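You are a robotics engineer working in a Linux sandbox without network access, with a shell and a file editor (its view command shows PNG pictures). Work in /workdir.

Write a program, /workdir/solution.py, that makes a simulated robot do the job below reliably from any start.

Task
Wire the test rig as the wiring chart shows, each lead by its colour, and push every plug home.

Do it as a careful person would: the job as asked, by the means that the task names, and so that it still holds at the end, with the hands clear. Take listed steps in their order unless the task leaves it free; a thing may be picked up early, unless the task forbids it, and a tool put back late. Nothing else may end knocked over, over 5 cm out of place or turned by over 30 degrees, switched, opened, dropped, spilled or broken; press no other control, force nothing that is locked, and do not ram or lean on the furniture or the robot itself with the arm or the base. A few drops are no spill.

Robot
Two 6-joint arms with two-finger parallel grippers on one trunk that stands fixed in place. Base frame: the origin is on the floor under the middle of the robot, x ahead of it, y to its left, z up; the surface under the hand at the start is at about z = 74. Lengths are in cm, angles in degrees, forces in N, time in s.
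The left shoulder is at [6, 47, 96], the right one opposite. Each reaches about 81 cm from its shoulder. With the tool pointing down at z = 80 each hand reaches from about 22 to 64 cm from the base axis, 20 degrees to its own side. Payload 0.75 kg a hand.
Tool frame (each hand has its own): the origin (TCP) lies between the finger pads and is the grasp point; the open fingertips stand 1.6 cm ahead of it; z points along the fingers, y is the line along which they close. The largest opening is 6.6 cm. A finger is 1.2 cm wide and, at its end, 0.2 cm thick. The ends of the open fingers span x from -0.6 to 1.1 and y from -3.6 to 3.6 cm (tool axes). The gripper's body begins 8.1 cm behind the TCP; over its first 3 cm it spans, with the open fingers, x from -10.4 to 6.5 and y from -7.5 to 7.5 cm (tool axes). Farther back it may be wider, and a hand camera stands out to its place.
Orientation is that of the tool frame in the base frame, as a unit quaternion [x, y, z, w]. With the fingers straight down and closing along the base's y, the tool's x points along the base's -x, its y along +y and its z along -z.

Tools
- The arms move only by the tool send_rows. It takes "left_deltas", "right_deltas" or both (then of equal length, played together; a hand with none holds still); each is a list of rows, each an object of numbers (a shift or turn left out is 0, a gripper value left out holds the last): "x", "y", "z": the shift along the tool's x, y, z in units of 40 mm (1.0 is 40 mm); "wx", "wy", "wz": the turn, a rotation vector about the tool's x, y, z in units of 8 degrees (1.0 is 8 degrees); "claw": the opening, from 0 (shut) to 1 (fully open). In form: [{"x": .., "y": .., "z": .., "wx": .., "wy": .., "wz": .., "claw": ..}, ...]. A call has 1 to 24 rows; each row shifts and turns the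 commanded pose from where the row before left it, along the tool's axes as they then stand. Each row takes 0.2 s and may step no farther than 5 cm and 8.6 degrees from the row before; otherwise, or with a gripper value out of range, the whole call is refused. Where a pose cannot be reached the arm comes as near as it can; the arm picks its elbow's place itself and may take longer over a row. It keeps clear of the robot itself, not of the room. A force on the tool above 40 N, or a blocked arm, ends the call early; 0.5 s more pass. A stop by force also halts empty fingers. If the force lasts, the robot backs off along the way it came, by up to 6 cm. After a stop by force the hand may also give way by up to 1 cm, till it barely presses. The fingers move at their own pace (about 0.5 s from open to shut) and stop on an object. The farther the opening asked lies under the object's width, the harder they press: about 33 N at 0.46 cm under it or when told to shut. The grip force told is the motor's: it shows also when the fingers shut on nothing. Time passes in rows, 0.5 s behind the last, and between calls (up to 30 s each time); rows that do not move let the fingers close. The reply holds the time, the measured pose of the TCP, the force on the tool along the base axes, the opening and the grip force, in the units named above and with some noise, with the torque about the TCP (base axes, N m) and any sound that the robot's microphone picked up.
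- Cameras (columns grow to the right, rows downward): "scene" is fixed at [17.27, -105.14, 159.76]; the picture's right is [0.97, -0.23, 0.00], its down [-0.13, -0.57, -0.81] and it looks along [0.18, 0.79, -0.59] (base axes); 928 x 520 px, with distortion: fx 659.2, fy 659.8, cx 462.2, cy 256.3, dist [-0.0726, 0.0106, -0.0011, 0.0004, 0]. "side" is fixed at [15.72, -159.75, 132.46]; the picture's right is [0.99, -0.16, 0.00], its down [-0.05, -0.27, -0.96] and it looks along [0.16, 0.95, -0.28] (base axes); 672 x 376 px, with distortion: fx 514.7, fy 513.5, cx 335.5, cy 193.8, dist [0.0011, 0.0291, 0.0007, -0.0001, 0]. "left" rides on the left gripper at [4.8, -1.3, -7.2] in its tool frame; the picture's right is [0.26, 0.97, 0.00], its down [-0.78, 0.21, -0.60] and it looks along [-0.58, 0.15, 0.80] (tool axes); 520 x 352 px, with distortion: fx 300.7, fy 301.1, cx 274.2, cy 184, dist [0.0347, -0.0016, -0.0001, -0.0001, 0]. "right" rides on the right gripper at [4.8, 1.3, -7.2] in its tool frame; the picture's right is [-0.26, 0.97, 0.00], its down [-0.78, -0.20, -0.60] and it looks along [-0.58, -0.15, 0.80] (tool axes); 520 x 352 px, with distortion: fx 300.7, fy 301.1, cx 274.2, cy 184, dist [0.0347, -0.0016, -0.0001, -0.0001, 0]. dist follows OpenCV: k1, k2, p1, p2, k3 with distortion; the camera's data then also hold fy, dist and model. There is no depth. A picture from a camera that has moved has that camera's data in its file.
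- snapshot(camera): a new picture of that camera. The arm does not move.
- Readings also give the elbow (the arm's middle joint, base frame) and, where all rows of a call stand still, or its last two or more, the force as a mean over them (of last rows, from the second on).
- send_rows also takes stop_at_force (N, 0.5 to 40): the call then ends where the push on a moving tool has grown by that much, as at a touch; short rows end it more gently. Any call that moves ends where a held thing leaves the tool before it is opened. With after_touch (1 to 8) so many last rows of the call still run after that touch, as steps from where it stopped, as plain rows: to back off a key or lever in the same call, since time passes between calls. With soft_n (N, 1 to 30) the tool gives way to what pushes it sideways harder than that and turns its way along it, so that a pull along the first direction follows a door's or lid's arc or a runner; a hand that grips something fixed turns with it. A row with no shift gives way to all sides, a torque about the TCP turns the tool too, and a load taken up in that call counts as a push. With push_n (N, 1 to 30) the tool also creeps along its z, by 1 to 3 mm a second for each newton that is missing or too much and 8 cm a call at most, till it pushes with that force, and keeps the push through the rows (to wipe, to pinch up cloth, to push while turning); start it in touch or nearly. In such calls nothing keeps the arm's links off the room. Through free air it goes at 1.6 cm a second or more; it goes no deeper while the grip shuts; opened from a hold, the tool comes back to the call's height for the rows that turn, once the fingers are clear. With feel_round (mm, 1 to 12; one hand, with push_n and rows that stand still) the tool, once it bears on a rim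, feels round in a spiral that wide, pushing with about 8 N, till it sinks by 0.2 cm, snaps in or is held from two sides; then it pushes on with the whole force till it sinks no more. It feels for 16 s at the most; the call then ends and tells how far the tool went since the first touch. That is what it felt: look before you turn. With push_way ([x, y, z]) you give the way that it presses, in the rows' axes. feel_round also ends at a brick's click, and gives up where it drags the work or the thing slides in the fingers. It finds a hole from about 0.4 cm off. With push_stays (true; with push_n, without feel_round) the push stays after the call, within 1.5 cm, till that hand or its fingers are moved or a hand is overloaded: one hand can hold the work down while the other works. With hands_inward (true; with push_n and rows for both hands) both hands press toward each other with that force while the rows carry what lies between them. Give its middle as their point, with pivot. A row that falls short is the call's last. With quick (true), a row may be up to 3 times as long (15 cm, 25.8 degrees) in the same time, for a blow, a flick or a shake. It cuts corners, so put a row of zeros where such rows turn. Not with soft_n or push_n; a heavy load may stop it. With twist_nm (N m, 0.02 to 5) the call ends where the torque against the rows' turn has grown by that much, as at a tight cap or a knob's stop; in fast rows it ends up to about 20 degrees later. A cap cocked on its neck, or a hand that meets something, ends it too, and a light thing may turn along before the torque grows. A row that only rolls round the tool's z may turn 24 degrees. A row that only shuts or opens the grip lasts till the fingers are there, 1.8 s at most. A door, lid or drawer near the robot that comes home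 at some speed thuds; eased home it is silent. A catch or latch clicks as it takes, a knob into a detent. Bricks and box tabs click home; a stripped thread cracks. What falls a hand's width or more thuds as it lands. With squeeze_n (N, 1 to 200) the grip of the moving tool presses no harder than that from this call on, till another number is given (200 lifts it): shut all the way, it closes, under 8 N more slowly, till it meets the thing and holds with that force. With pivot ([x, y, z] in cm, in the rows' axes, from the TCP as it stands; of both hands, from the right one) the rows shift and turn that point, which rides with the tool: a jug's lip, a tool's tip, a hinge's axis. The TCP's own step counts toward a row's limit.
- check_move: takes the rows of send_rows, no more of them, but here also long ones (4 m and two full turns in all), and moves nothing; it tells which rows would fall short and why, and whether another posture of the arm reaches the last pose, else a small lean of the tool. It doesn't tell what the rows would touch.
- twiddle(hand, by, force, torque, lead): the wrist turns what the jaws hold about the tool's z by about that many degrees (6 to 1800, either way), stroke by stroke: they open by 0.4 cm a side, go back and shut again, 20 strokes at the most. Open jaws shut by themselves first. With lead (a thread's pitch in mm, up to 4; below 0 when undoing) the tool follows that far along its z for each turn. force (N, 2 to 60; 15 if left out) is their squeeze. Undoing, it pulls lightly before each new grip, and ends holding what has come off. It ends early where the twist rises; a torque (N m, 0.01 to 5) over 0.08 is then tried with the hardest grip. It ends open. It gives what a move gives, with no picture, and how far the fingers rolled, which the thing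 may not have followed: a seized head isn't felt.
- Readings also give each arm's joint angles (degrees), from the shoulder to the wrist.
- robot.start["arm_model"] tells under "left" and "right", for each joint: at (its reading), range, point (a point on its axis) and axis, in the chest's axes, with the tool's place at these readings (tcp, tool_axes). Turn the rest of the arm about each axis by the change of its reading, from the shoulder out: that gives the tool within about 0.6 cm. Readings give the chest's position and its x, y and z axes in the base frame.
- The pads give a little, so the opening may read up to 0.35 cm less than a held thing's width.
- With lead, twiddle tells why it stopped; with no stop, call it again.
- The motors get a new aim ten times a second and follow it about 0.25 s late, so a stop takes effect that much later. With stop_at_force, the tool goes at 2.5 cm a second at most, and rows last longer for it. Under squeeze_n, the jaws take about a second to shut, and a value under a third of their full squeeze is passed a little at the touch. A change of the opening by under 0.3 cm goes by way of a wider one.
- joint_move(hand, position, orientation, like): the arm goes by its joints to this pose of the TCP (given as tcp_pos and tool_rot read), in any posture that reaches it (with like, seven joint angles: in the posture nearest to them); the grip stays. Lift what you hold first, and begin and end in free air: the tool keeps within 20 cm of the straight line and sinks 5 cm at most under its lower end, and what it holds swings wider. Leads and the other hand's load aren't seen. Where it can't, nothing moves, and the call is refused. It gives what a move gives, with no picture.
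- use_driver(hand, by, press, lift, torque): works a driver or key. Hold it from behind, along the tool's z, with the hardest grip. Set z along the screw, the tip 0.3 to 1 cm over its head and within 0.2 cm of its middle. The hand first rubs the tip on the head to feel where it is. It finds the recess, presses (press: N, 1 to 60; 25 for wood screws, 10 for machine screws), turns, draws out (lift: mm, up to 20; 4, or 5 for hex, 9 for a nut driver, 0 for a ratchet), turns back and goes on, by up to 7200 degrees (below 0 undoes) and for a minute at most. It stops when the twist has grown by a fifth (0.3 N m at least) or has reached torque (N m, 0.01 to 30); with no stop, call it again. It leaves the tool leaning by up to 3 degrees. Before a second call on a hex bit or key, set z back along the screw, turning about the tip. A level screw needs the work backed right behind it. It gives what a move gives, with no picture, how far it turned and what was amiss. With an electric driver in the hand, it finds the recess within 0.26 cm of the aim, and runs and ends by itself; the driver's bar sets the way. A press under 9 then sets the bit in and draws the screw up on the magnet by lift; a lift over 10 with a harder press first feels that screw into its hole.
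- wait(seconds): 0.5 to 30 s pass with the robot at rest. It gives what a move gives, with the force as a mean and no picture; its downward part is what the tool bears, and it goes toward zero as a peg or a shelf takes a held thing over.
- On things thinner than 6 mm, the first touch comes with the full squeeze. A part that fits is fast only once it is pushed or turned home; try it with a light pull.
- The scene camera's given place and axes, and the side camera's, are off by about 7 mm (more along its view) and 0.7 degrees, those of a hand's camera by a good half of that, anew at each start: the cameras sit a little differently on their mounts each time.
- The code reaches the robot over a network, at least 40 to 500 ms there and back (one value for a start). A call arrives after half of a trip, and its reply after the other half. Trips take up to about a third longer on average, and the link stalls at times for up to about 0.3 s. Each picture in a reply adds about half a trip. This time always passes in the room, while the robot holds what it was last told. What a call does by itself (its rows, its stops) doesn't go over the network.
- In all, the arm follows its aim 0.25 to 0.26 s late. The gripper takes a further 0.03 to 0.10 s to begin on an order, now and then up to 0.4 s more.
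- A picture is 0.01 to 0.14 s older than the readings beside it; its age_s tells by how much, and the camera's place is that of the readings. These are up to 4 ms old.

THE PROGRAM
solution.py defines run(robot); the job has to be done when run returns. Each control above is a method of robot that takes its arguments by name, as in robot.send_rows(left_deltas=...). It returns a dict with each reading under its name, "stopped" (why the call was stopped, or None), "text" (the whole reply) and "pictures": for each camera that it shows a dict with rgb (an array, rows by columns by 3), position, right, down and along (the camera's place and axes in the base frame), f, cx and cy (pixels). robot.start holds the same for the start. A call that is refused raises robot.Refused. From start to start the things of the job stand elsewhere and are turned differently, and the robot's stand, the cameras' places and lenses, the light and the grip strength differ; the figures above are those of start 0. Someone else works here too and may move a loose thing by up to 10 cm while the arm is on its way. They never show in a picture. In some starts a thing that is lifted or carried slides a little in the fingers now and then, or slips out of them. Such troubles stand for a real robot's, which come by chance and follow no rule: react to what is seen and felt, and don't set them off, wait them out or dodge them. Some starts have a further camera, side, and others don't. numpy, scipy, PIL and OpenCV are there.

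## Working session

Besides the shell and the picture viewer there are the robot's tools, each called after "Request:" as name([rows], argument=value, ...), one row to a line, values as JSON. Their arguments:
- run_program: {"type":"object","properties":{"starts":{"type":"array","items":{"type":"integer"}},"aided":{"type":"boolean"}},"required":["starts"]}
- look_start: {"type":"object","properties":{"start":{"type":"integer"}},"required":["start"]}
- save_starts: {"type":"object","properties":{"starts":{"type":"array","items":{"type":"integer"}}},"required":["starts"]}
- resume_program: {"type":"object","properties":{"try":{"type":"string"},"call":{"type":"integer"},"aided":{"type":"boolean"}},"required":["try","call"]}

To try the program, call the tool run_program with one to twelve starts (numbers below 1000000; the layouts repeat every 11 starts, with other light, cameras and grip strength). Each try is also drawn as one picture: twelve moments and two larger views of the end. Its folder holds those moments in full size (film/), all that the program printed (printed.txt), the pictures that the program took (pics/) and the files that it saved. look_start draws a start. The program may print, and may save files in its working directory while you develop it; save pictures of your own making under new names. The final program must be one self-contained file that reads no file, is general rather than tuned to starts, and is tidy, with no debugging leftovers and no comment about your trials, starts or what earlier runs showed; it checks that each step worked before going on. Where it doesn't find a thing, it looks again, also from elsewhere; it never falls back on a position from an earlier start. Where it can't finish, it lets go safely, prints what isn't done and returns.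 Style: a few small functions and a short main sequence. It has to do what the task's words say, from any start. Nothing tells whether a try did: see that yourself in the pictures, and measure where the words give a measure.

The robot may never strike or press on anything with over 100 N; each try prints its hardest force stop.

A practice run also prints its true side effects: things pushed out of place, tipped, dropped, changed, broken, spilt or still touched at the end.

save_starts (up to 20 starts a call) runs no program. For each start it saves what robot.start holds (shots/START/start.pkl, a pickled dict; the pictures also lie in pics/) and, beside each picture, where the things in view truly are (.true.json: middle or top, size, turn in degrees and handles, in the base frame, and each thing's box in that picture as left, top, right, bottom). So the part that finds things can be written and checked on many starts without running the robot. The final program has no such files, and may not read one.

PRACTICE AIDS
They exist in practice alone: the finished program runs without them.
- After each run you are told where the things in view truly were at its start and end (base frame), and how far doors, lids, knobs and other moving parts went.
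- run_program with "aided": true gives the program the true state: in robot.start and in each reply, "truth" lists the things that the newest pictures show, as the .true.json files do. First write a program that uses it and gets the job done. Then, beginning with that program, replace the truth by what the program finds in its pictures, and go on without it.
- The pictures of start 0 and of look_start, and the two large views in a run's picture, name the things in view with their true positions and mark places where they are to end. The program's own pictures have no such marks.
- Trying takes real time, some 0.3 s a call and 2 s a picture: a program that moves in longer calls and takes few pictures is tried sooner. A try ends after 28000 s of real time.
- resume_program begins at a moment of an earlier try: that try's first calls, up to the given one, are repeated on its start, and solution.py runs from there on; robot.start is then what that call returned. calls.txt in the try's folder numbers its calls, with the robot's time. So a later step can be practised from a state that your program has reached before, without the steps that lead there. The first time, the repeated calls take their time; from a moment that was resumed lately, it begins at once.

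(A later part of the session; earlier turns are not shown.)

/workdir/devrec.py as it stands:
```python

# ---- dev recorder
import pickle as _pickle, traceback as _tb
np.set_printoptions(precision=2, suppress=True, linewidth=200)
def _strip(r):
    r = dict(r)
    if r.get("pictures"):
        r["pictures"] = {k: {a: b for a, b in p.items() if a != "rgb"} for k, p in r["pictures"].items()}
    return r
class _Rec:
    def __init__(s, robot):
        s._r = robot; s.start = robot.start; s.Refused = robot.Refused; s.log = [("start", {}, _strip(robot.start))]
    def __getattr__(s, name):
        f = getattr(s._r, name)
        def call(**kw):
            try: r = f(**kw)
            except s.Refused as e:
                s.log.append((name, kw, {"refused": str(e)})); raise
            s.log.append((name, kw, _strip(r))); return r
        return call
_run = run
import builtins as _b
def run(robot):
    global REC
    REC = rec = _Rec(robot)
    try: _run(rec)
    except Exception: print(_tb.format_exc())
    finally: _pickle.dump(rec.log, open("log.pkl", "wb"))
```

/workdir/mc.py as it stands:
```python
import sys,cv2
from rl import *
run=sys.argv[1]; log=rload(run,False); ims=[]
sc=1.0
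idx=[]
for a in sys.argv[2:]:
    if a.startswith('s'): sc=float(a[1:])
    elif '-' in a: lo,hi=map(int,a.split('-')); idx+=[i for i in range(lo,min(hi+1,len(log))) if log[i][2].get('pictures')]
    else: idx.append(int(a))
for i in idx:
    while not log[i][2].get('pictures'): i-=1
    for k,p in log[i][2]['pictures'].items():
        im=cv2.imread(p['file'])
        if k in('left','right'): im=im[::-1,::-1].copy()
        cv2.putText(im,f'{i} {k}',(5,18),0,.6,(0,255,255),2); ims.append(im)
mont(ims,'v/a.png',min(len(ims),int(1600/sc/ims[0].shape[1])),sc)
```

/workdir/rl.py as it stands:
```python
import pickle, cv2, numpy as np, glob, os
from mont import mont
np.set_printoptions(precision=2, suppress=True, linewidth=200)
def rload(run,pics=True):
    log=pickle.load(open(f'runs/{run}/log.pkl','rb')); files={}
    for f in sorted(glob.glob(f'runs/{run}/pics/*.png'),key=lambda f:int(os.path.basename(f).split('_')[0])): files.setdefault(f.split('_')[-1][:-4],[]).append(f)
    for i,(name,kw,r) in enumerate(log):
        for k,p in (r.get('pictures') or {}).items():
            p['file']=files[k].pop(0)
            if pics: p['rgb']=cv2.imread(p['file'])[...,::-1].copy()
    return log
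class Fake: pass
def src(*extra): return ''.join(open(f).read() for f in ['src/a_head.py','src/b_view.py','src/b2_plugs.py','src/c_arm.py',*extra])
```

View /workdir/runs/015_start0/film.png

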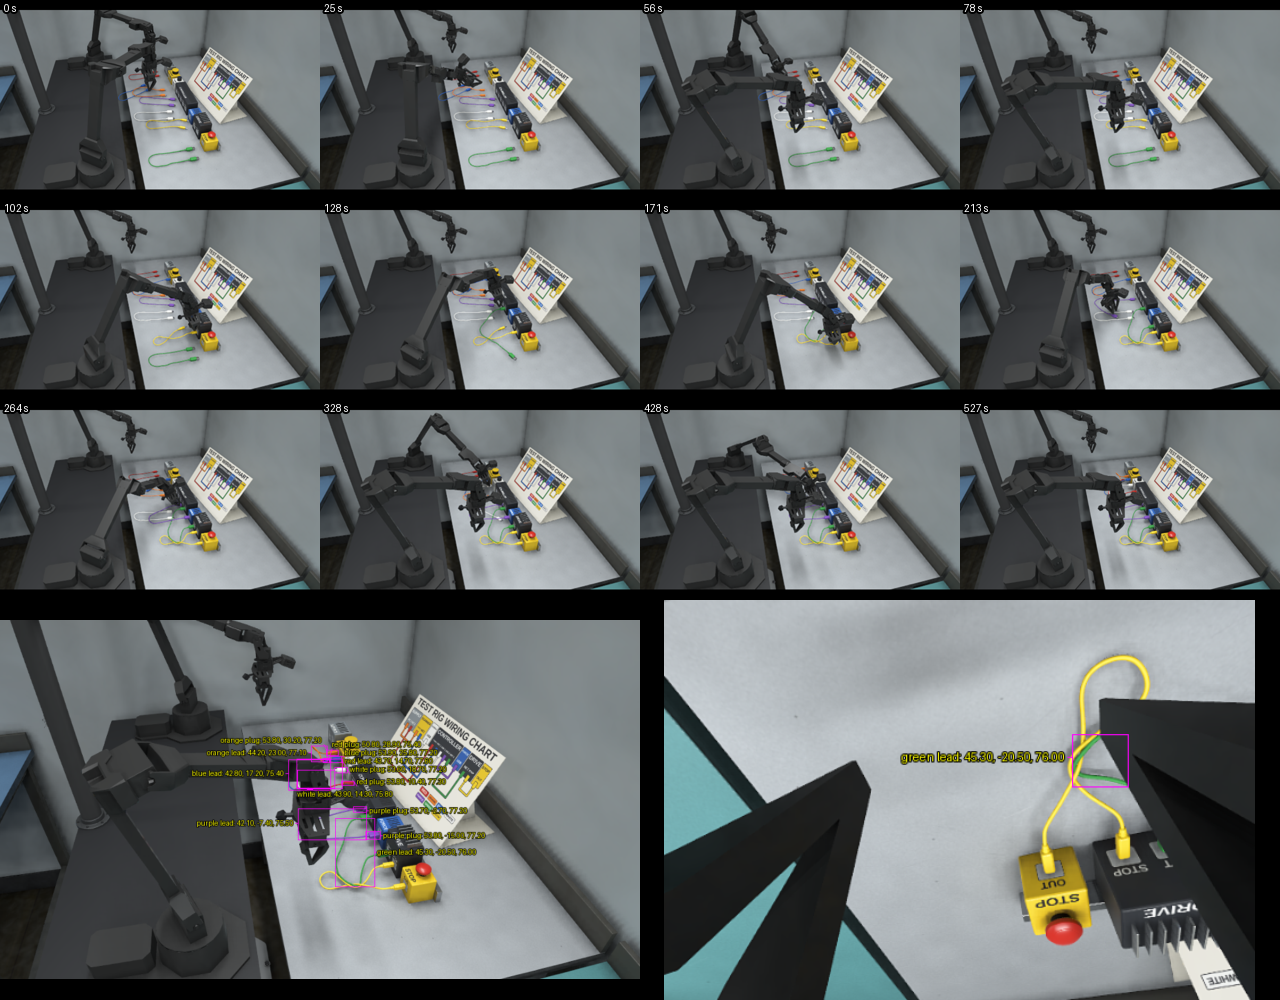

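```bash
cd /workdir && python mc.py 015_start0 278 280 286 298 300 305 330 336 342 344 352 358 360 366 378 380 386 397 s0.75; awk '$1>=278' runs/015_start0/notes.txt | grep -vE "PLAN|seat|survey| IN " | cut -c1-150
```

```text
280 close ([-6.5   7.98  0.65] 24 0.76) (2.35 (0.10 16 False) True 0.06)
283 down [-0.09  0.26 -0.19] [-6.6  6.9  4.4]
284 grip 1.17 1.30
286 held 0.78
286 hold [ 0.11  0.96 -0.6 ] [0.07 0.01 0.1 ] 1.17
300 close ([-6.87 34.67  0.65] 13 0.91) (6.44 (-0.40 16 False) True 0.39)
303 close None None
308 close ([-11.39  -5.18   0.58] -80 0.67) (0.27 (-0.40 26 False) True 0.00)
311 down [ 0.33 -0.01  0.01] [-7.1  8.   2.7]
312 grip 1.72 1.80
314 held 0.91
314 hold [-0.2   1.95  0.68] [-0.4   0.02  0.01] 1.71
330 close ([-6.95 34.67  0.66] 14 0.87) (3.75 (-0.80 16 False) True 0.11)
333 down [0.26 0.19 0.28] [-0.1  0.2  9.3]
334 grip 1.36 1.30
336 held 0.35
336 hold [ 0. -0. -0.] [0. 0. 0.] 0.23
336 lay [-9. 42.] -25.00
344 close ([-5.25 35.12  0.66] 13 0.94) (8.14 (-0.80 16 False) True 0.58)
346 close ([-8.15 32.31  0.67] 2 0.81) (-0.22 (-0.40 16 False) True 0.00)
349 down [ 0.46 -0.1   0.19] [-4.7  3.5  3.4]
350 grip 1.17 1.30
352 held 0.88
352 hold [ 0.31 -1.77  0.17] [-0.19  0.02 -0.02] 1.17
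352 lay [-9. 42.] -25.00
360 close ([-10.29  42.22   0.66] 24 0.81) (0.84 (-0.40 16 False) True 0.00)
363 down [-0.1   0.11 -0.09] [ 1.  -0.8  3.8]
364 grip 1.19 1.30
366 held 0.84
366 hold [ 0.07 -0.54 -0.06] [-0.    0.01  0.11] 1.19
380 close ([-5.27 35.14  0.65] 14 0.92) (3.61 (-0.80 16 False) True 0.18)
383 down [-0.02  0.01 -0.06] [-2.6  0.6  2.8]
384 grip 1.15 1.30
386 held 0.60
386 hold [-0.07 23.31 -0.42] [-0.33 -0.03 -0.33] 1.16
```

View /workdir/v/a.png

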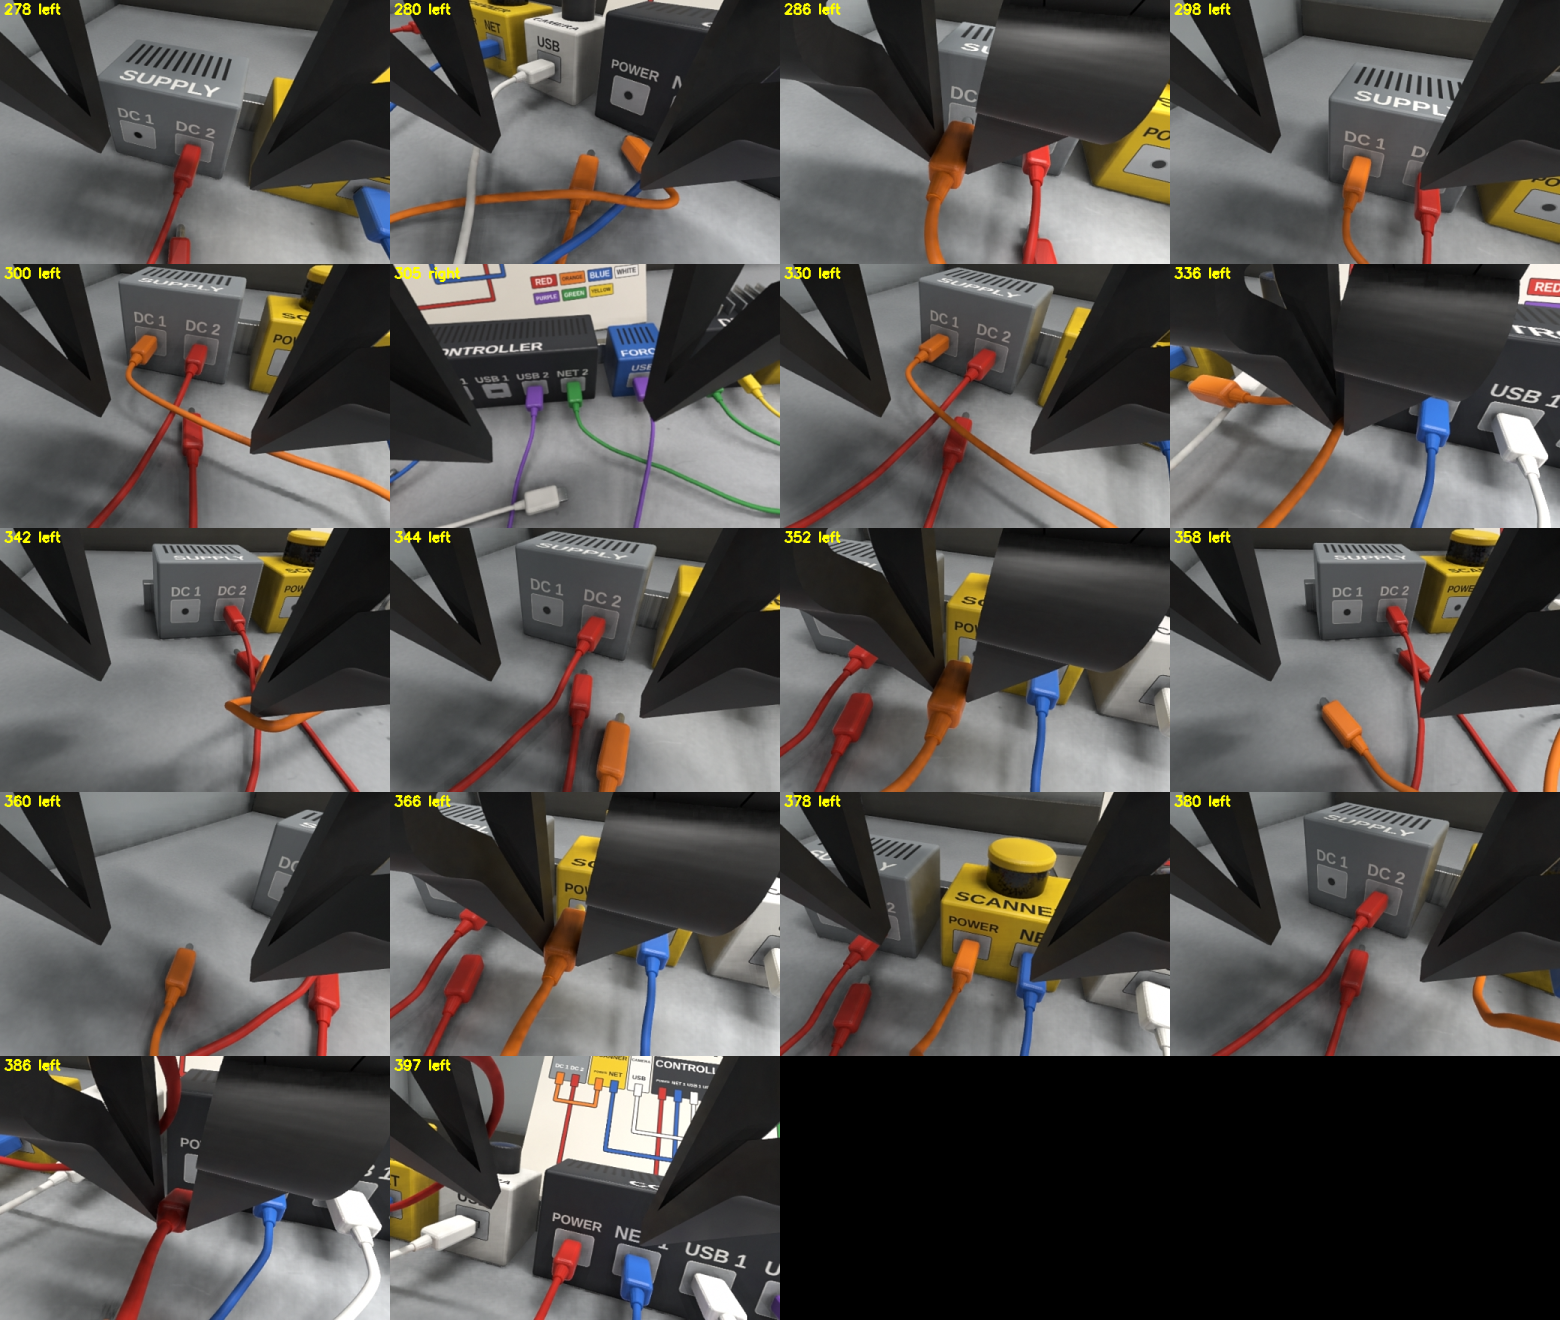

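```bash
cd /workdir && for s in 1 3; do echo == $s; grep -E "PLAN|lay|survey|close None|MISHAP" runs/015_start$s/notes.txt | sed 's/ socket//; s/ False) / /; s/ t [0-9. ]*$//' | cut -c1-200; done
```

```text
== 1
31 survey or(-6,12,-9 q0.9) or(-6,18,-7 q0.7) re(-10,34,4 q1.0) re(-10,41,5 q0.9) bl(-13,13,3 q1.0) bl(-14,19,3 q0.9) wh(-8,-9,-19 q0.8) wh(-11,-14,-19 q0.8) pu(-11,4,16 q0.8) pu(-9,-1,15 q0.6) gr(-8,
31 PLAN 0 orange SUPPLY 1 left (-0.40 16 True 1.53 [-5.5 17.8] -7
51 PLAN 1 white CAMERA 1 left (-0.40 35 True 1.26 [-8.3 -8.6] -19
72 PLAN 2 green CONTROLLER 5 right (-0.40 16 True 0.99 [ -8.4 -37.4] 0
94 PLAN 3 green DRIVE 1 right (-0.40 16 True 0.48 [ -8.3 -43.6] 0
118 PLAN 4 purple FORCE 1 right (-0.40 16 True 1.15 [-9.3 -1.4] 18
139 PLAN 5 purple CONTROLLER 4 right (-0.80 21 True 0.47 [-11.2   4.4] 17
161 PLAN 6 white CONTROLLER 3 right (-0.40 26 False 0.85 [-11.3 -14. ] -18
168 close None None
171 survey re(-10,34,4 q1.0) re(-10,41,5 q0.9) or(-6,12,-9 q0.9) bl(-13,13,3 q1.0) bl(-14,19,3 q0.9) wh(-11,-13,-83 q0.9) ye(-13,-22,27 q0.9) ye(-10,-27,26 q0.8) missing 0
171 PLAN 7 white CONTROLLER 3 left (-0.80 42 True 0.39 [-10.7 -12.8] -84
174 close None None
177 survey re(-10,34,4 q1.0) re(-10,41,5 q0.9) or(-6,12,-9 q0.9) bl(-13,13,3 q1.0) bl(-14,19,3 q0.9) wh(-11,-13,-84 q0.8) ye(-13,-22,26 q0.9) ye(-10,-27,24 q0.8) missing 0
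177 PLAN 8 white CONTROLLER 3 left (-0.80 42 True 0.69 [-10.8 -12.8] -84
180 close None None
183 survey re(-10,34,4 q1.0) re(-10,41,5 q0.9) or(-6,12,-9 q0.9) bl(-13,13,3 q1.0) bl(-14,19,3 q0.9) wh(-11,-13,-84 q0.7) ye(-13,-22,27 q0.9) ye(-10,-27,24 q0.8) missing 0
183 PLAN 9 white CONTROLLER 3 left (-0.80 42 True 0.99 [-10.7 -12.8] -84
186 close None None
189 survey re(-10,34,4 q1.0) re(-10,41,5 q0.9) or(-6,12,-9 q0.9) bl(-13,13,3 q1.0) bl(-14,19,3 q0.9) wh(-11,-13,-84 q0.8) ye(-13,-22,27 q0.8) ye(-10,-27,24 q0.8) missing 0
189 PLAN 10 white CONTROLLER 3 left (-0.80 42 True 1.29 [-10.8 -12.9] -84
192 close None None
195 survey re(-10,34,4 q1.0) re(-10,41,5 q0.9) or(-6,12,-9 q0.9) bl(-13,13,3 q1.0) bl(-14,19,3 q0.9) wh(-11,-13,-83 q0.8) ye(-13,-22,26 q0.9) ye(-10,-27,24 q0.8) missing 0
195 PLAN 11 orange SCANNER 1 left (-0.80 16 True 1.54 [-6.3 11.7] -9
218 PLAN 12 red CONTROLLER 1 left (-0.40 16 True 1.01 [-9.9 34.4] 5
238 PLAN 13 red SUPPLY 2 left (-0.80 16 True 1.16 [-10.9  40.4] 5
260 PLAN 14 white CONTROLLER 3 left (-0.80 42 True 1.59 [-10.7 -12.8] -84
283 PLAN 15 yellow STOP 1 right (0.10 16 True 2.06 [-10.4 -27.4] 25
306 PLAN 16 yellow DRIVE 2 right (-0.80 16 True 1.71 [-13.1 -21.8] 27
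329 PLAN 17 blue CONTROLLER 2 left (-0.40 16 True 3.61 [-13.3  13.2] 3
334 close None None
359 survey  missing 2
385 survey bl(-12,19,-54 q0.5) missing 2
385 PLAN 18 blue SCANNER 2 left (0.10 16 True 5.24 [-11.9  18.9] -55
388 close None None
413 survey bl(-12,19,-48 q0.3) missing 2
413 PLAN 19 blue SCANNER 2 left (0.10 16 True 6.52 [-12.3  19.1] -48
416 close None None
420 survey bl(-14,20,4 q0.4) bl(-12,19,-34 q0.2) missing 0
420 PLAN 20 blue CONTROLLER 2 left (0.10 21 True 4.37 [-11.9  19. ] -34
422 close None None
== 3
35 survey or(-6,11,21 q0.9) or(-4,5,20 q0.9) re(-5,33,31 q0.9) re(-8,38,30 q0.9) bl(-10,20,-8 q0.9) bl(-9,27,-6 q1.0) wh(-3,-8,4 q0.9) wh(-2,-15,0 q0.5) pu(-10,2,-17 q0.9) pu(-12,-4,-18 q0.7) gr(-7,-3
35 PLAN 0 blue SCANNER 2 left (-0.40 16 True 0.71 [-8.6 26.6] -6
56 PLAN 1 white CAMERA 1 left (-0.40 26 True 0.93 [-2.8 -8.4] 4
76 PLAN 2 green CONTROLLER 5 right (-0.40 21 True 0.64 [ -3.7 -31.9] -35
98 PLAN 3 green DRIVE 1 right (0.10 16 True 1.89 [ -6.9 -37.3] -34
119 PLAN 4 yellow STOP 1 right (-0.40 16 True 0.74 [-10.1 -24.4] 26
121 close None None
125 survey or(-6,11,21 q0.9) or(-4,5,20 q0.9) re(-8,38,31 q1.0) re(-5,33,31 q0.9) bl(-10,20,-9 q0.9) wh(-2,-14,-40 q0.9) pu(-10,2,-17 q0.9) pu(-12,-4,-18 q0.7) missing 2
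125 PLAN 5 purple FORCE 1 right (-0.40 16 True 2.43 [-12.2  -3.9] -18
127 PLAN 6 orange SCANNER 1 left (-0.40 16 True 2.23 [-3.7  5.1] 20
136 lay [-11.  14.] 0.00
142 PLAN 7 blue CONTROLLER 2 left (-0.40 16 True 0.49 [-9.8 20.3] -4
164 PLAN 8 red CONTROLLER 1 left (-0.40 16 True 1.46 [-4.7 33.1] 31
186 PLAN 9 red SUPPLY 2 left (-0.40 16 True -0.55 [-8.  38.3] 32
206 PLAN 10 orange SUPPLY 1 left (-0.40 16 True 2.70 [-10.   13.9] 34
226 PLAN 11 orange SCANNER 1 left (-0.80 16 True 2.05 [-9.8 11.5] 16
236 lay [-13.  24.] 0.00
242 PLAN 12 orange SCANNER 1 left (-0.40 16 True 2.01 [-9.  23.7] 110
246 PLAN 13 purple FORCE 1 right (0.10 16 True 4.14 [-12.   -3.7] -19
249 close None None
253 survey or(-9,24,90 q0.5) wh(-15,-0,-88 q0.6) pu(-10,2,-16 q0.6) ye(-12,-17,23 q0.6) missing 4
253 PLAN 14 white CONTROLLER 3 left (0.10 16 True 1.66 [-14.7  -0.3] -89
256 close None None
260 survey or(-11,24,69 q0.7) pu(-12,1,-14 q0.8) ye(-12,-17,23 q0.6) missing 5
260 PLAN 15 orange SCANNER 1 left (-0.80 16 True 1.73 [-10.5  23.6] 69
266 PLAN 16 orange SCANNER 1 left (0.10 16 True 2.64 [-11.8  25.2] 25
272 PLAN 17 orange SCANNER 1 left (-0.40 16 True 4.78 [-9.6 23.9] 87
278 PLAN 18 orange SCANNER 1 left (0.10 16 True 3.24 [-11.7  25.1] 24
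284 PLAN 19 orange SCANNER 1 left (-0.40 16 True 5.38 [-9.7 24. ] 88
290 PLAN 20 orange SCANNER 1 left (0.10 16 True 3.83 [-11.7  25.2] 24
296 PLAN 21 orange SCANNER 1 left (-0.40 16 True 5.97 [-9.5 23.9] 90
302 PLAN 22 orange SCANNER 1 left (0.10 16 True 4.92 [-11.8  25.4] 17
308 PLAN 23 yellow DRIVE 2 right (0.10 16 True 6.11 [-12.3 -17. ] 24
314 MISHAP a finger came down on something
318 PLAN 24 purple CONTROLLER 4 left (-0.80 16 True 6.68 [-11.7   0.9] -15
321 close None None
321 PLAN 25 orange SCANNER 1 left (-0.40 16 True 6.97 [-9.5 23.9] 89
327 PLAN 26 orange SCANNER 1 left (0.10 16 True 5.03 [-11.7  25.3] 21
333 PLAN 27 orange SCANNER 1 left (-0.40 16 True 6.85 [-9.5 24. ] 82
339 PLAN 28 orange SCANNER 1 left (0.10 16 True 5.14 [-11.5  25.3] 22
345 PLAN 29 orange SCANNER 1 left (-0.40 16 True 7.44 [-9.3 23.9] 92
349 PLAN 30 yellow DRIVE 2 right (-0.80 16 True 7.13 [-13.7 -16. ] 19
355 MISHAP a finger came down on something
359 PLAN 31 yellow STOP 1 right (-0.40 16 True 3.32 [-11.4 -18.9] 20
```

```bash
cd /workdir && grep -vE " IN |MISS|reg" runs/015_start2/notes.txt | sed 's/ socket//; s/ False) / /; s/ t [0-9. ]*$//' | cut -c1-150 | awk '$1<275'
```

```text
20 chart ['orange', 'red', 'orange', 'blue', 'white', 'red', 'blue', 'white', 'purple', 'green', 'purple', 'green', 'yellow', 'yellow']
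35 survey or(-11,12,4 q0.9) or(-12,18,5 q0.8) re(-7,38,9 q0.9) re(-5,44,7 q0.9) bl(-2,32,-12 q0.9) bl(-3,26,-13 q0.5) wh(-5,-7,2 q0.9) wh(-5,-13,0 q0.
35 PLAN 0 yellow STOP 1 right (-0.40 16 True 0.65 [ -6.6 -25.2] 31
38 close ([ -6.69 -25.24   0.6 ] 31 0.87) (0.65 (-0.40 16 True 0.00)
41 down [-0.08 -0.02 -0.08] [-4.3 -2.5  2.8]
42 grip 1.11 1.20
44 held 0.58
44 hold [-0.15 -8.67  1.11] [-0.01 -0.05  0.05] 1.11
60 held 0.64
60 hold [-0.   -0.06 -0.11] [ 0.01  0.01 -0.03] 1.10
76 held 0.70
76 hold [-0.01  0.53 -0.21] [-0.03 -0.   -0.01] 1.10
95 lay [-15. -18.] 0.00
101 PLAN 1 yellow STOP 1 right (-0.40 16 True 1.67 [ -9.8 -19.9] 28
103 close ([ -9.85 -19.92   0.6 ] 27 0.89) (1.67 (-0.40 16 True 0.00)
106 down [ 0.02 -0.14 -0.09] [1.8 0.7 2.3]
107 grip 1.08 1.20
109 held 0.63
109 hold [-0.11 -7.53  1.08] [-0.   -0.03  0.01] 1.08
125 held 0.68
125 hold [-0.04 -1.03  0.07] [0.06 0.01 0.01] 1.07
141 held 0.74
141 hold [0.   0.9  0.05] [-0.03  0.   -0.01] 1.07
164 seat STOP 1 29 0.71 0.99 [-0.08 -0.02  0.  ]
164 PLAN 2 yellow DRIVE 2 right (-0.40 16 True 0.74 [-13.9 -16.7] 50
166 close ([-12.74 -20.85   0.58] 77 0.79) (0.60 (-0.40 16 True 0.00)
168 close ([-12.74 -20.95   0.6 ] 78 0.89) (0.60 (-0.40 16 True 0.00)
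171 down [ 0.05 -0.07  0.07] [1.  0.  3.9]
172 grip 1.11 1.20
174 held 0.94
174 hold [ 0.07 -0.06 -0.23] [-0.04 -0.01  0.02] 1.10
186 seat DRIVE 2 30 0.75 0.99 [-0.05 -0.04  0.  ]
186 PLAN 3 purple FORCE 1 right (-0.40 42 True 1.44 [-2.6 -0.6] 4
188 close ([-2.55 -0.6   0.62] 4 0.86) (1.44 (-0.40 42 True 0.00)
191 down [0.13 0.12 0.38] [-5.9 -8.9  3.3]
192 grip 1.67 1.80
194 held 0.73
194 hold [-0.11 -0.5  -0.14] [-0.22 -0.02 -0.08] 1.67
214 seat FORCE 1 38 1.00 0.96 [-0.16  0.02  0.01]
214 PLAN 4 white CAMERA 1 right (-0.40 26 False 2.05 [-4.9 -7. ] 3
216 close ([-4.82 -6.99  0.58] 1 0.88) (2.05 (-0.40 26 False 0.00)
219 down [0.16 0.09 0.28] [-3.7 -4.9  2.5]
220 grip 1.71 1.80
220 lay [-19.  -6.] 0.00
230 survey or(-11,12,4 q0.9) or(-12,18,5 q0.8) re(-7,38,9 q0.9) re(-5,44,7 q0.9) bl(-2,32,-12 q0.9) bl(-3,26,-13 q0.5) wh(-5,-13,0 q0.7) pu(-3,6,4 q0.
230 PLAN 5 purple CONTROLLER 4 left (-0.40 26 False 0.36 [-3.2  5.6] 5
233 close ([-3.84  4.78  0.58] 35 0.85) (-0.62 (-0.40 39 True 0.00)
236 close ([-3.8   4.8   0.57] 34 0.94) (-0.63 (-0.40 39 True 0.00)
239 down [0.02 0.22 0.17] [ -8.  -11.4   3.9]
240 grip 1.69 1.80
242 held 0.70
242 hold [-0.05 -3.58  0.29] [-0.29  0.    0.02] 1.69
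258 held 0.72
258 hold [0.07 0.16 0.73] [-0.04  0.02  0.02] 1.68
```

```bash
cd /workdir && wc -l src/*.py && cat mk.sh && cat src/a_head.py src/b_view.py
```

```text
  108 src/a_head.py
  266 src/b2_plugs.py
  191 src/b_view.py
  237 src/c_arm.py
  461 src/d_job.py
 1263 total
#!/bin/bash
cd /workdir; python build.py src/d_job.py devnote.py devrec.py && python -m py_compile solution.py && python -m pyflakes solution.py 2>/dev/null | head
"""Wires the test rig as its wiring chart shows.

Each hand calibrates itself against the rig's sockets, so all work is planned in the rig's
frame: the origin is on the table under the controller's middle socket, x points into the
sockets, y to the left and z up. Lengths are in cm. Poses are 4x4 matrices. A plug's frame
sits in the middle of its body, with x towards its nose.
"""
from collections import Counter, namedtuple
from copy import copy

import cv2
import numpy as np
from scipy.spatial.transform import Rotation

TABLE_Z = 74.0

# The make of the rig: each device's middle, width, height, face colour and kinds of socket.
GREY, YELLOW, WHITE = (115, 118, 120), (205, 165, 20), (205, 203, 198)
BLACK, BLUE, STEEL = (42, 43, 47), (28, 75, 150), (150, 152, 156)
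DEVICES = [
    ("SUPPLY", 37.96, 9.47, 7.47, GREY, ("dc", "dc")),
    ("SCANNER", 26.45, 9.18, 6.25, YELLOW, ("dc", "net")),
    ("CAMERA", 16.70, 5.86, 6.25, WHITE, ("usb",)),
    ("CONTROLLER", 0.0, 23.0, 8.12, BLACK, ("dc", "net", "usb", "usb", "net")),
    ("FORCE", -16.70, 5.85, 6.25, BLUE, ("usb",)),
    ("DRIVE", -26.41, 9.08, 9.27, BLACK, ("net", "jack")),
    ("STOP", -36.32, 6.30, 6.25, YELLOW, ("jack",)),
]
SOCKET_PITCH, SOCKET_Z, PLATE, FOOT_Z = 4.4, 3.15, (2.85, 2.46), 0.11
Socket = namedtuple("Socket", "name kind y")
SOCKETS = [Socket(f"{name} socket {i + 1}", kind, middle + SOCKET_PITCH * ((len(kinds) - 1) / 2 - i))
           for name, middle, _, _, _, kinds in DEVICES for i, kind in enumerate(kinds)]

# The make of the plugs: the body's width and height, the nose's length, the hole's width and height.
Make = namedtuple("Make", "width height nose hole")
MAKES = {
    "dc": Make(1.3, 1.3, 1.0, (0.63, 0.63)),
    "jack": Make(1.2, 1.2, 1.4, (0.42, 0.42)),
    "usb": Make(1.8, 1.2, 1.0, (1.34, 0.57)),
    "net": Make(1.6, 1.4, 1.4, (1.31, 0.91)),
}
BODY, RELIEF, ROUNDING = 2.8, 1.0, 0.22
HUES = {"red": 0, "orange": 25, "yellow": 51, "green": 130, "blue": 215, "purple": 268}
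COLOURS = [*HUES, "white"]


# ---------------------------------------------------------------- geometry

def pose(rotation=np.eye(3), position=(0, 0, 0)):
    matrix = np.eye(4)
    matrix[:3, :3], matrix[:3, 3] = rotation, position
    return matrix


def shift(x=0.0, y=0.0, z=0.0):
    return pose(position=(x, y, z))


def turn(axis, degrees):
    return pose(Rotation.from_euler(axis, degrees, degrees=True).as_matrix())


def nudge(step):
    """The pose for a rotation vector followed by a shift."""
    return pose(cv2.Rodrigues(np.array(step[:3], float))[0], step[3:])


def step_between(start, end):
    """The rotation vector and shift that lead from one pose to another, in the first one's axes."""
    change = np.linalg.solve(start, end)
    return np.r_[Rotation.from_matrix(change[:3, :3]).as_rotvec(), change[:3, 3]]


def carry(frame, points):
    return np.asarray(points, float) @ frame[:3, :3].T + frame[:3, 3]


def unit(vectors):
    return vectors / (np.linalg.norm(vectors, axis=-1, keepdims=True) + 1e-9)


def heading(frame):
    return np.degrees(np.arctan2(frame[1, 0], frame[0, 0]))


def spread(degrees, centimetres):
    """The covariance of a pose step from its standard deviations."""
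    return np.diag(np.r_[np.radians(np.broadcast_to(degrees, 3)), np.broadcast_to(centimetres, 3)] ** 2)


def derivative(function, at, delta=1e-4):
    base = function(at)
    return np.stack([(function(at + delta * axis) - base) / delta for axis in np.eye(len(at))], -1)


def tool_pose(position, yaw=0.0, tilt=0.0):
    """Fingers down, leaning forward by tilt, with the hand's camera behind them."""
    return shift(*position) @ turn("z", yaw) @ turn("y", 180 - tilt)


def straight_line(start, end, pace):
    """Tool poses at most so far apart; the hand never turns by way of facing the robot."""
    down = turn("y", 180)
    first, last = (np.r_[Rotation.from_matrix((each @ down)[:3, :3]).as_euler("ZYX"), each[:3, 3]] for each in (start, end))
    count = int(max(np.linalg.norm((last - first)[3:]) / pace, np.degrees(np.linalg.norm((last - first)[:3])) / 7)) + 1
    return [pose(Rotation.from_euler("ZYX", point[:3]).as_matrix(), point[3:]) @ down
            for point in np.linspace(first, last, count + 1)[1:]]


# ---------------------------------------------------------------- pictures

# Edge points with their tangents, outward directions, expected change of colour and weights.
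Outline = namedtuple("Outline", "points tangents outward change weights")
Fit = namedtuple("Fit", "pose step information agreeing share")


class View:
    """A hand camera's picture, with the readings that belong to it."""

    def __init__(self, picture, joints, opening):
        self.picture, self.joints, self.opening = picture, joints, opening
        axes = np.array([picture["right"], picture["down"], picture["along"]]).T
        self.reported = pose(Rotation.from_matrix(axes).as_matrix(), picture["position"])
        self.rgb = cv2.GaussianBlur(picture["rgb"].astype(np.float32), (0, 0), 0.7)
        self.clear = np.ones(self.rgb.shape[:2], np.float32)
        self.pose = None

    def pixels(self, frame, points):
        """Projects points of a frame that is given in the camera's axes."""
        points = carry(frame, points)
        flat = points[..., :2] / np.maximum(points[..., 2:], 0.5)
        radius = np.minimum((flat ** 2).sum(-1, keepdims=True), 3)
        lens = self.picture
        k1, k2 = lens.get("dist", (0, 0))[:2]
        focal = (lens["f"], lens.get("fy", lens["f"]))
        return flat * (1 + k1 * radius + k2 * radius ** 2) * focal + (lens["cx"], lens["cy"])

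    def project(self, points):
        """Projects points of the rig's frame."""
        return self.pixels(np.linalg.inv(self.pose), points)

    def sees(self, pixels):
        return sample(self.clear, pixels, cv2.BORDER_CONSTANT) > 0.99

    def without(self, frame, solids, margin=4):
        """The same view with convex solids hidden; their frame is given in the camera's axes."""
        view = copy(self)
        view.clear = self.clear.copy()
        for corners in solids:
            if carry(frame, corners)[:, 2].min() > 0.5:
                hull = cv2.convexHull(np.clip(self.pixels(frame, corners), -4000, 4000).round().astype(np.int32))
                cv2.fillConvexPoly(view.clear, hull, 0)
                cv2.polylines(view.clear, [hull], True, 0, 2 * margin)
        return view


def sample(image, pixels, border=cv2.BORDER_REPLICATE):
    """Interpolates an image at any array of pixel positions."""
    flat = np.asarray(pixels, np.float32).reshape(-1, 2)
    padded = np.concatenate([flat, np.zeros((256 - len(flat) % 256, 2), np.float32)])
    values = cv2.remap(image, padded.reshape(-1, 256, 2), None, cv2.INTER_LINEAR, borderMode=border)
    return values.reshape(-1, *image.shape[2:])[:len(flat)].reshape(pixels.shape[:-1] + image.shape[2:])


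def edge_normals(view, frame, outline):
    pixels = view.pixels(frame, outline.points)
    along = view.pixels(frame, outline.points + 0.01 * outline.tangents) - pixels
    out = view.pixels(frame, outline.points + 0.01 * outline.outward) - pixels
    normals = unit(np.c_[along[:, 1], -along[:, 0]])
    return pixels, normals * np.sign((normals * out).sum(1, keepdims=True))


def find_edges(image, pixels, normals, change, reach):
    """Looks along each normal for the expected change; gives where it is and how strong."""
    offsets = np.arange(-reach - 1, reach + 1.01, 0.5)
    profiles = sample(image, pixels[:, None] + offsets[:, None] * normals[:, None])
    slopes = np.atleast_3d(profiles[:, 2:] - profiles[:, :-2])
    response = np.einsum("ntc,nc->nt", slopes, change)
    before, here, after = response[:, :-2], response[:, 1:-1], response[:, 2:]
    peaks = here * ((here >= before) & (here > after))
    best = (peaks * np.exp(-0.5 * (offsets[2:-2] / reach) ** 2)).argmax(1)
    pick = np.arange(len(best)), best
    bend = np.minimum(before - 2 * here + after, -1e-6)
    offset = offsets[2:-2][best] + np.clip(0.25 * (before - after)[pick] / bend[pick], -0.25, 0.25)
    return pixels + offset[:, None] * normals, peaks[pick]


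def fit_outline(view, image, guess, outline_at, covariance, reaches):
    """Moves a model, guessed in the camera's axes, until its outline lies on the image's edges."""
    prior, step, information = np.linalg.inv(covariance), np.zeros(6), np.zeros((6, 6))
    for reach in reaches:
        frame = guess @ nudge(step)
        outline = outline_at(frame)
        pixels, normals = edge_normals(view, frame, outline)
        seen = view.sees(pixels)
        found, strength = find_edges(image, pixels, normals, outline.change, reach)
        usable = seen & (strength > 4)

        def misfit(trial):
            return ((view.pixels(guess @ nudge(trial), outline.points) - found) * normals).sum(1)

        slope = derivative(misfit, step)
        for tolerance in (reach, reach / 2, reach / 3, reach / 3):
            residual = misfit(step)
            weight = usable * outline.weights / (1 + (residual / tolerance) ** 2) ** 2
            information = slope.T @ (slope * weight[:, None])
            step = step - np.linalg.solve(information + prior, slope.T @ (weight * residual) + prior @ step)
    agreeing = int((usable & (abs(residual) < 1.2)).sum())
    return Fit(guess @ nudge(step), step, information, agreeing, agreeing / max(seen.sum(), 1))


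# ---------------------------------------------------------------- the fingers

TIP_Z, TIP_FRONT, TIP_BACK = 1.65, -0.153, 0.8


def finger_corners(opening, side, up):
    """A finger's front inner and back outer edge, so far up from its tip."""
    return (np.array([TIP_FRONT - 0.352 * up, side * (opening / 2 + 0.094 * up), TIP_Z - up]),
            np.array([TIP_BACK + 0.204 * up, side * (opening / 2 + 0.276 + 0.422 * up), TIP_Z - up]))


def finger_outline(opening):
    rows = []
    for side in (1, -1):
        front, back = finger_corners(opening, side, 0)
        to_front, to_back = np.array(finger_corners(opening, side, 1)) - (front, back)
        rows += [(front + (x, 0, 0), (1, 0, 0), (0, -side, 0)) for x in np.linspace(0.15, 0.8, 6)]
        rows += [(front + up * to_front, to_front, (-1, 0, 0)) for up in np.linspace(0.3, 3.5, 10)]
        rows += [(back + up * to_back, to_back, (0, 0, 1)) for up in np.linspace(0.2, 2.2, 10)]
    return Outline(*np.array(rows, float).transpose(1, 0, 2), np.ones((len(rows), 1)), np.full(len(rows), 4.0))


def finger_solids(opening, sides=(1, -1)):
    """The corners of each finger's blade and knuckle."""
    solids = []
    for side in sides:
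        edges = [finger_corners(opening, side, up) for up in (0, 1.5, 3, 4.5, 6)]
        solids.append([(a[0], b[1], a[2]) for pair in edges for a in pair for b in pair])
        solids.append([(x, side * (opening / 2 + y), z) for x, z in ((2.1, -3.8), (2.7, -4.7), (0, -6)) for y in (0.55, 3.1)])
    return solids


# ---------------------------------------------------------------- the rig

def rig_outline():
    rows = []

    def add(y, z, dy, dz, change, weight):
        rows.append((0, y, z, 0, -dz, dy, 0, dy, dz, *unit(np.array(change, float)), weight))

    def rectangle(y, size, change, counts):
        for sign in (1, -1):
            for t in np.linspace(-0.35, 0.35, counts[0]):
                add(y + t * size[0], SOCKET_Z + sign * size[1] / 2, 0, sign, change, 2)
            for t in np.linspace(-0.35, 0.35, counts[1]):
                add(y + sign * size[0] / 2, SOCKET_Z + t * size[1], sign, 0, change, 2)

    for name, middle, width, _, colour, _ in DEVICES:
        for y in np.arange(-width / 2 + 0.7, width / 2 - 0.5, 0.8):
            add(middle + y, FOOT_Z, 0, -1, np.subtract(STEEL, colour), 0.1)
        for socket in SOCKETS:
            if socket.name.startswith(name):
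                hole = MAKES[socket.kind].hole
                rectangle(socket.y, PLATE, np.subtract(colour, STEEL), (6, 6))
                if hole[0] != hole[1]:
                    rectangle(socket.y, hole, (1, 1, 1), (4, 2))
                    continue
                for angle in np.arange(8) * np.pi / 4:
                    dy, dz = np.cos(angle), np.sin(angle)
                    add(socket.y + dy * hole[0] / 2, SOCKET_Z + dz * hole[0] / 2, dy, dz, (1, 1, 1), 2)
    table = np.array(rows)
    return Outline(table[:, :3], table[:, 3:6], table[:, 6:9], table[:, 9:12], table[:, 12])


RIG = rig_outline()


def rig_guesses(view, guess, covariance, count):
    """Poses of the rig, within the covariance, whose outlines match the picture best."""
    smooth = cv2.GaussianBlur(view.rgb, (0, 0), 1.5)
    slopes = np.concatenate([cv2.Sobel(smooth, cv2.CV_32F, *way) / 8 for way in ((1, 0), (0, 1))], 2)
    slopes *= view.clear[..., None] / (np.linalg.norm(slopes, axis=2, keepdims=True) + 4)
    span, size = 20, np.array(view.clear.shape[::-1])
    slopes = np.pad(slopes[::2, ::2], ((2 * span + 1,) * 2, (2 * span + 1,) * 2, (0, 0)))
    trials = np.random.default_rng(0).multivariate_normal(np.zeros(6), covariance, count)
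    scored = []
    for trial in trials:
        frame = guess @ nudge(trial)
        pixels, normals = edge_normals(view, frame, RIG)
        near = ((pixels > -2 * span) & (pixels < size + 2 * span - 2)).all(1)
        wanted = np.c_[RIG.change * normals[:, :1], RIG.change * normals[:, 1:]].astype(np.float32)
        score = np.zeros((2 * span + 1,) * 2, np.float32)
        for (x, y), want in zip((pixels[near] / 2).round().astype(int) + span + 1, wanted[near]):
            score += slopes[y:y + 2 * span + 1, x:x + 2 * span + 1] @ want
        down, right = (np.array(np.unravel_index(score.argmax(), score.shape)) - span) * 2 / view.picture["f"]
        scored.append((score.max(), nudge((-down, right, 0, 0, 0, 0)) @ frame))
    return [frame for _, frame in sorted(scored, key=lambda item: -item[0])[:6]]
```

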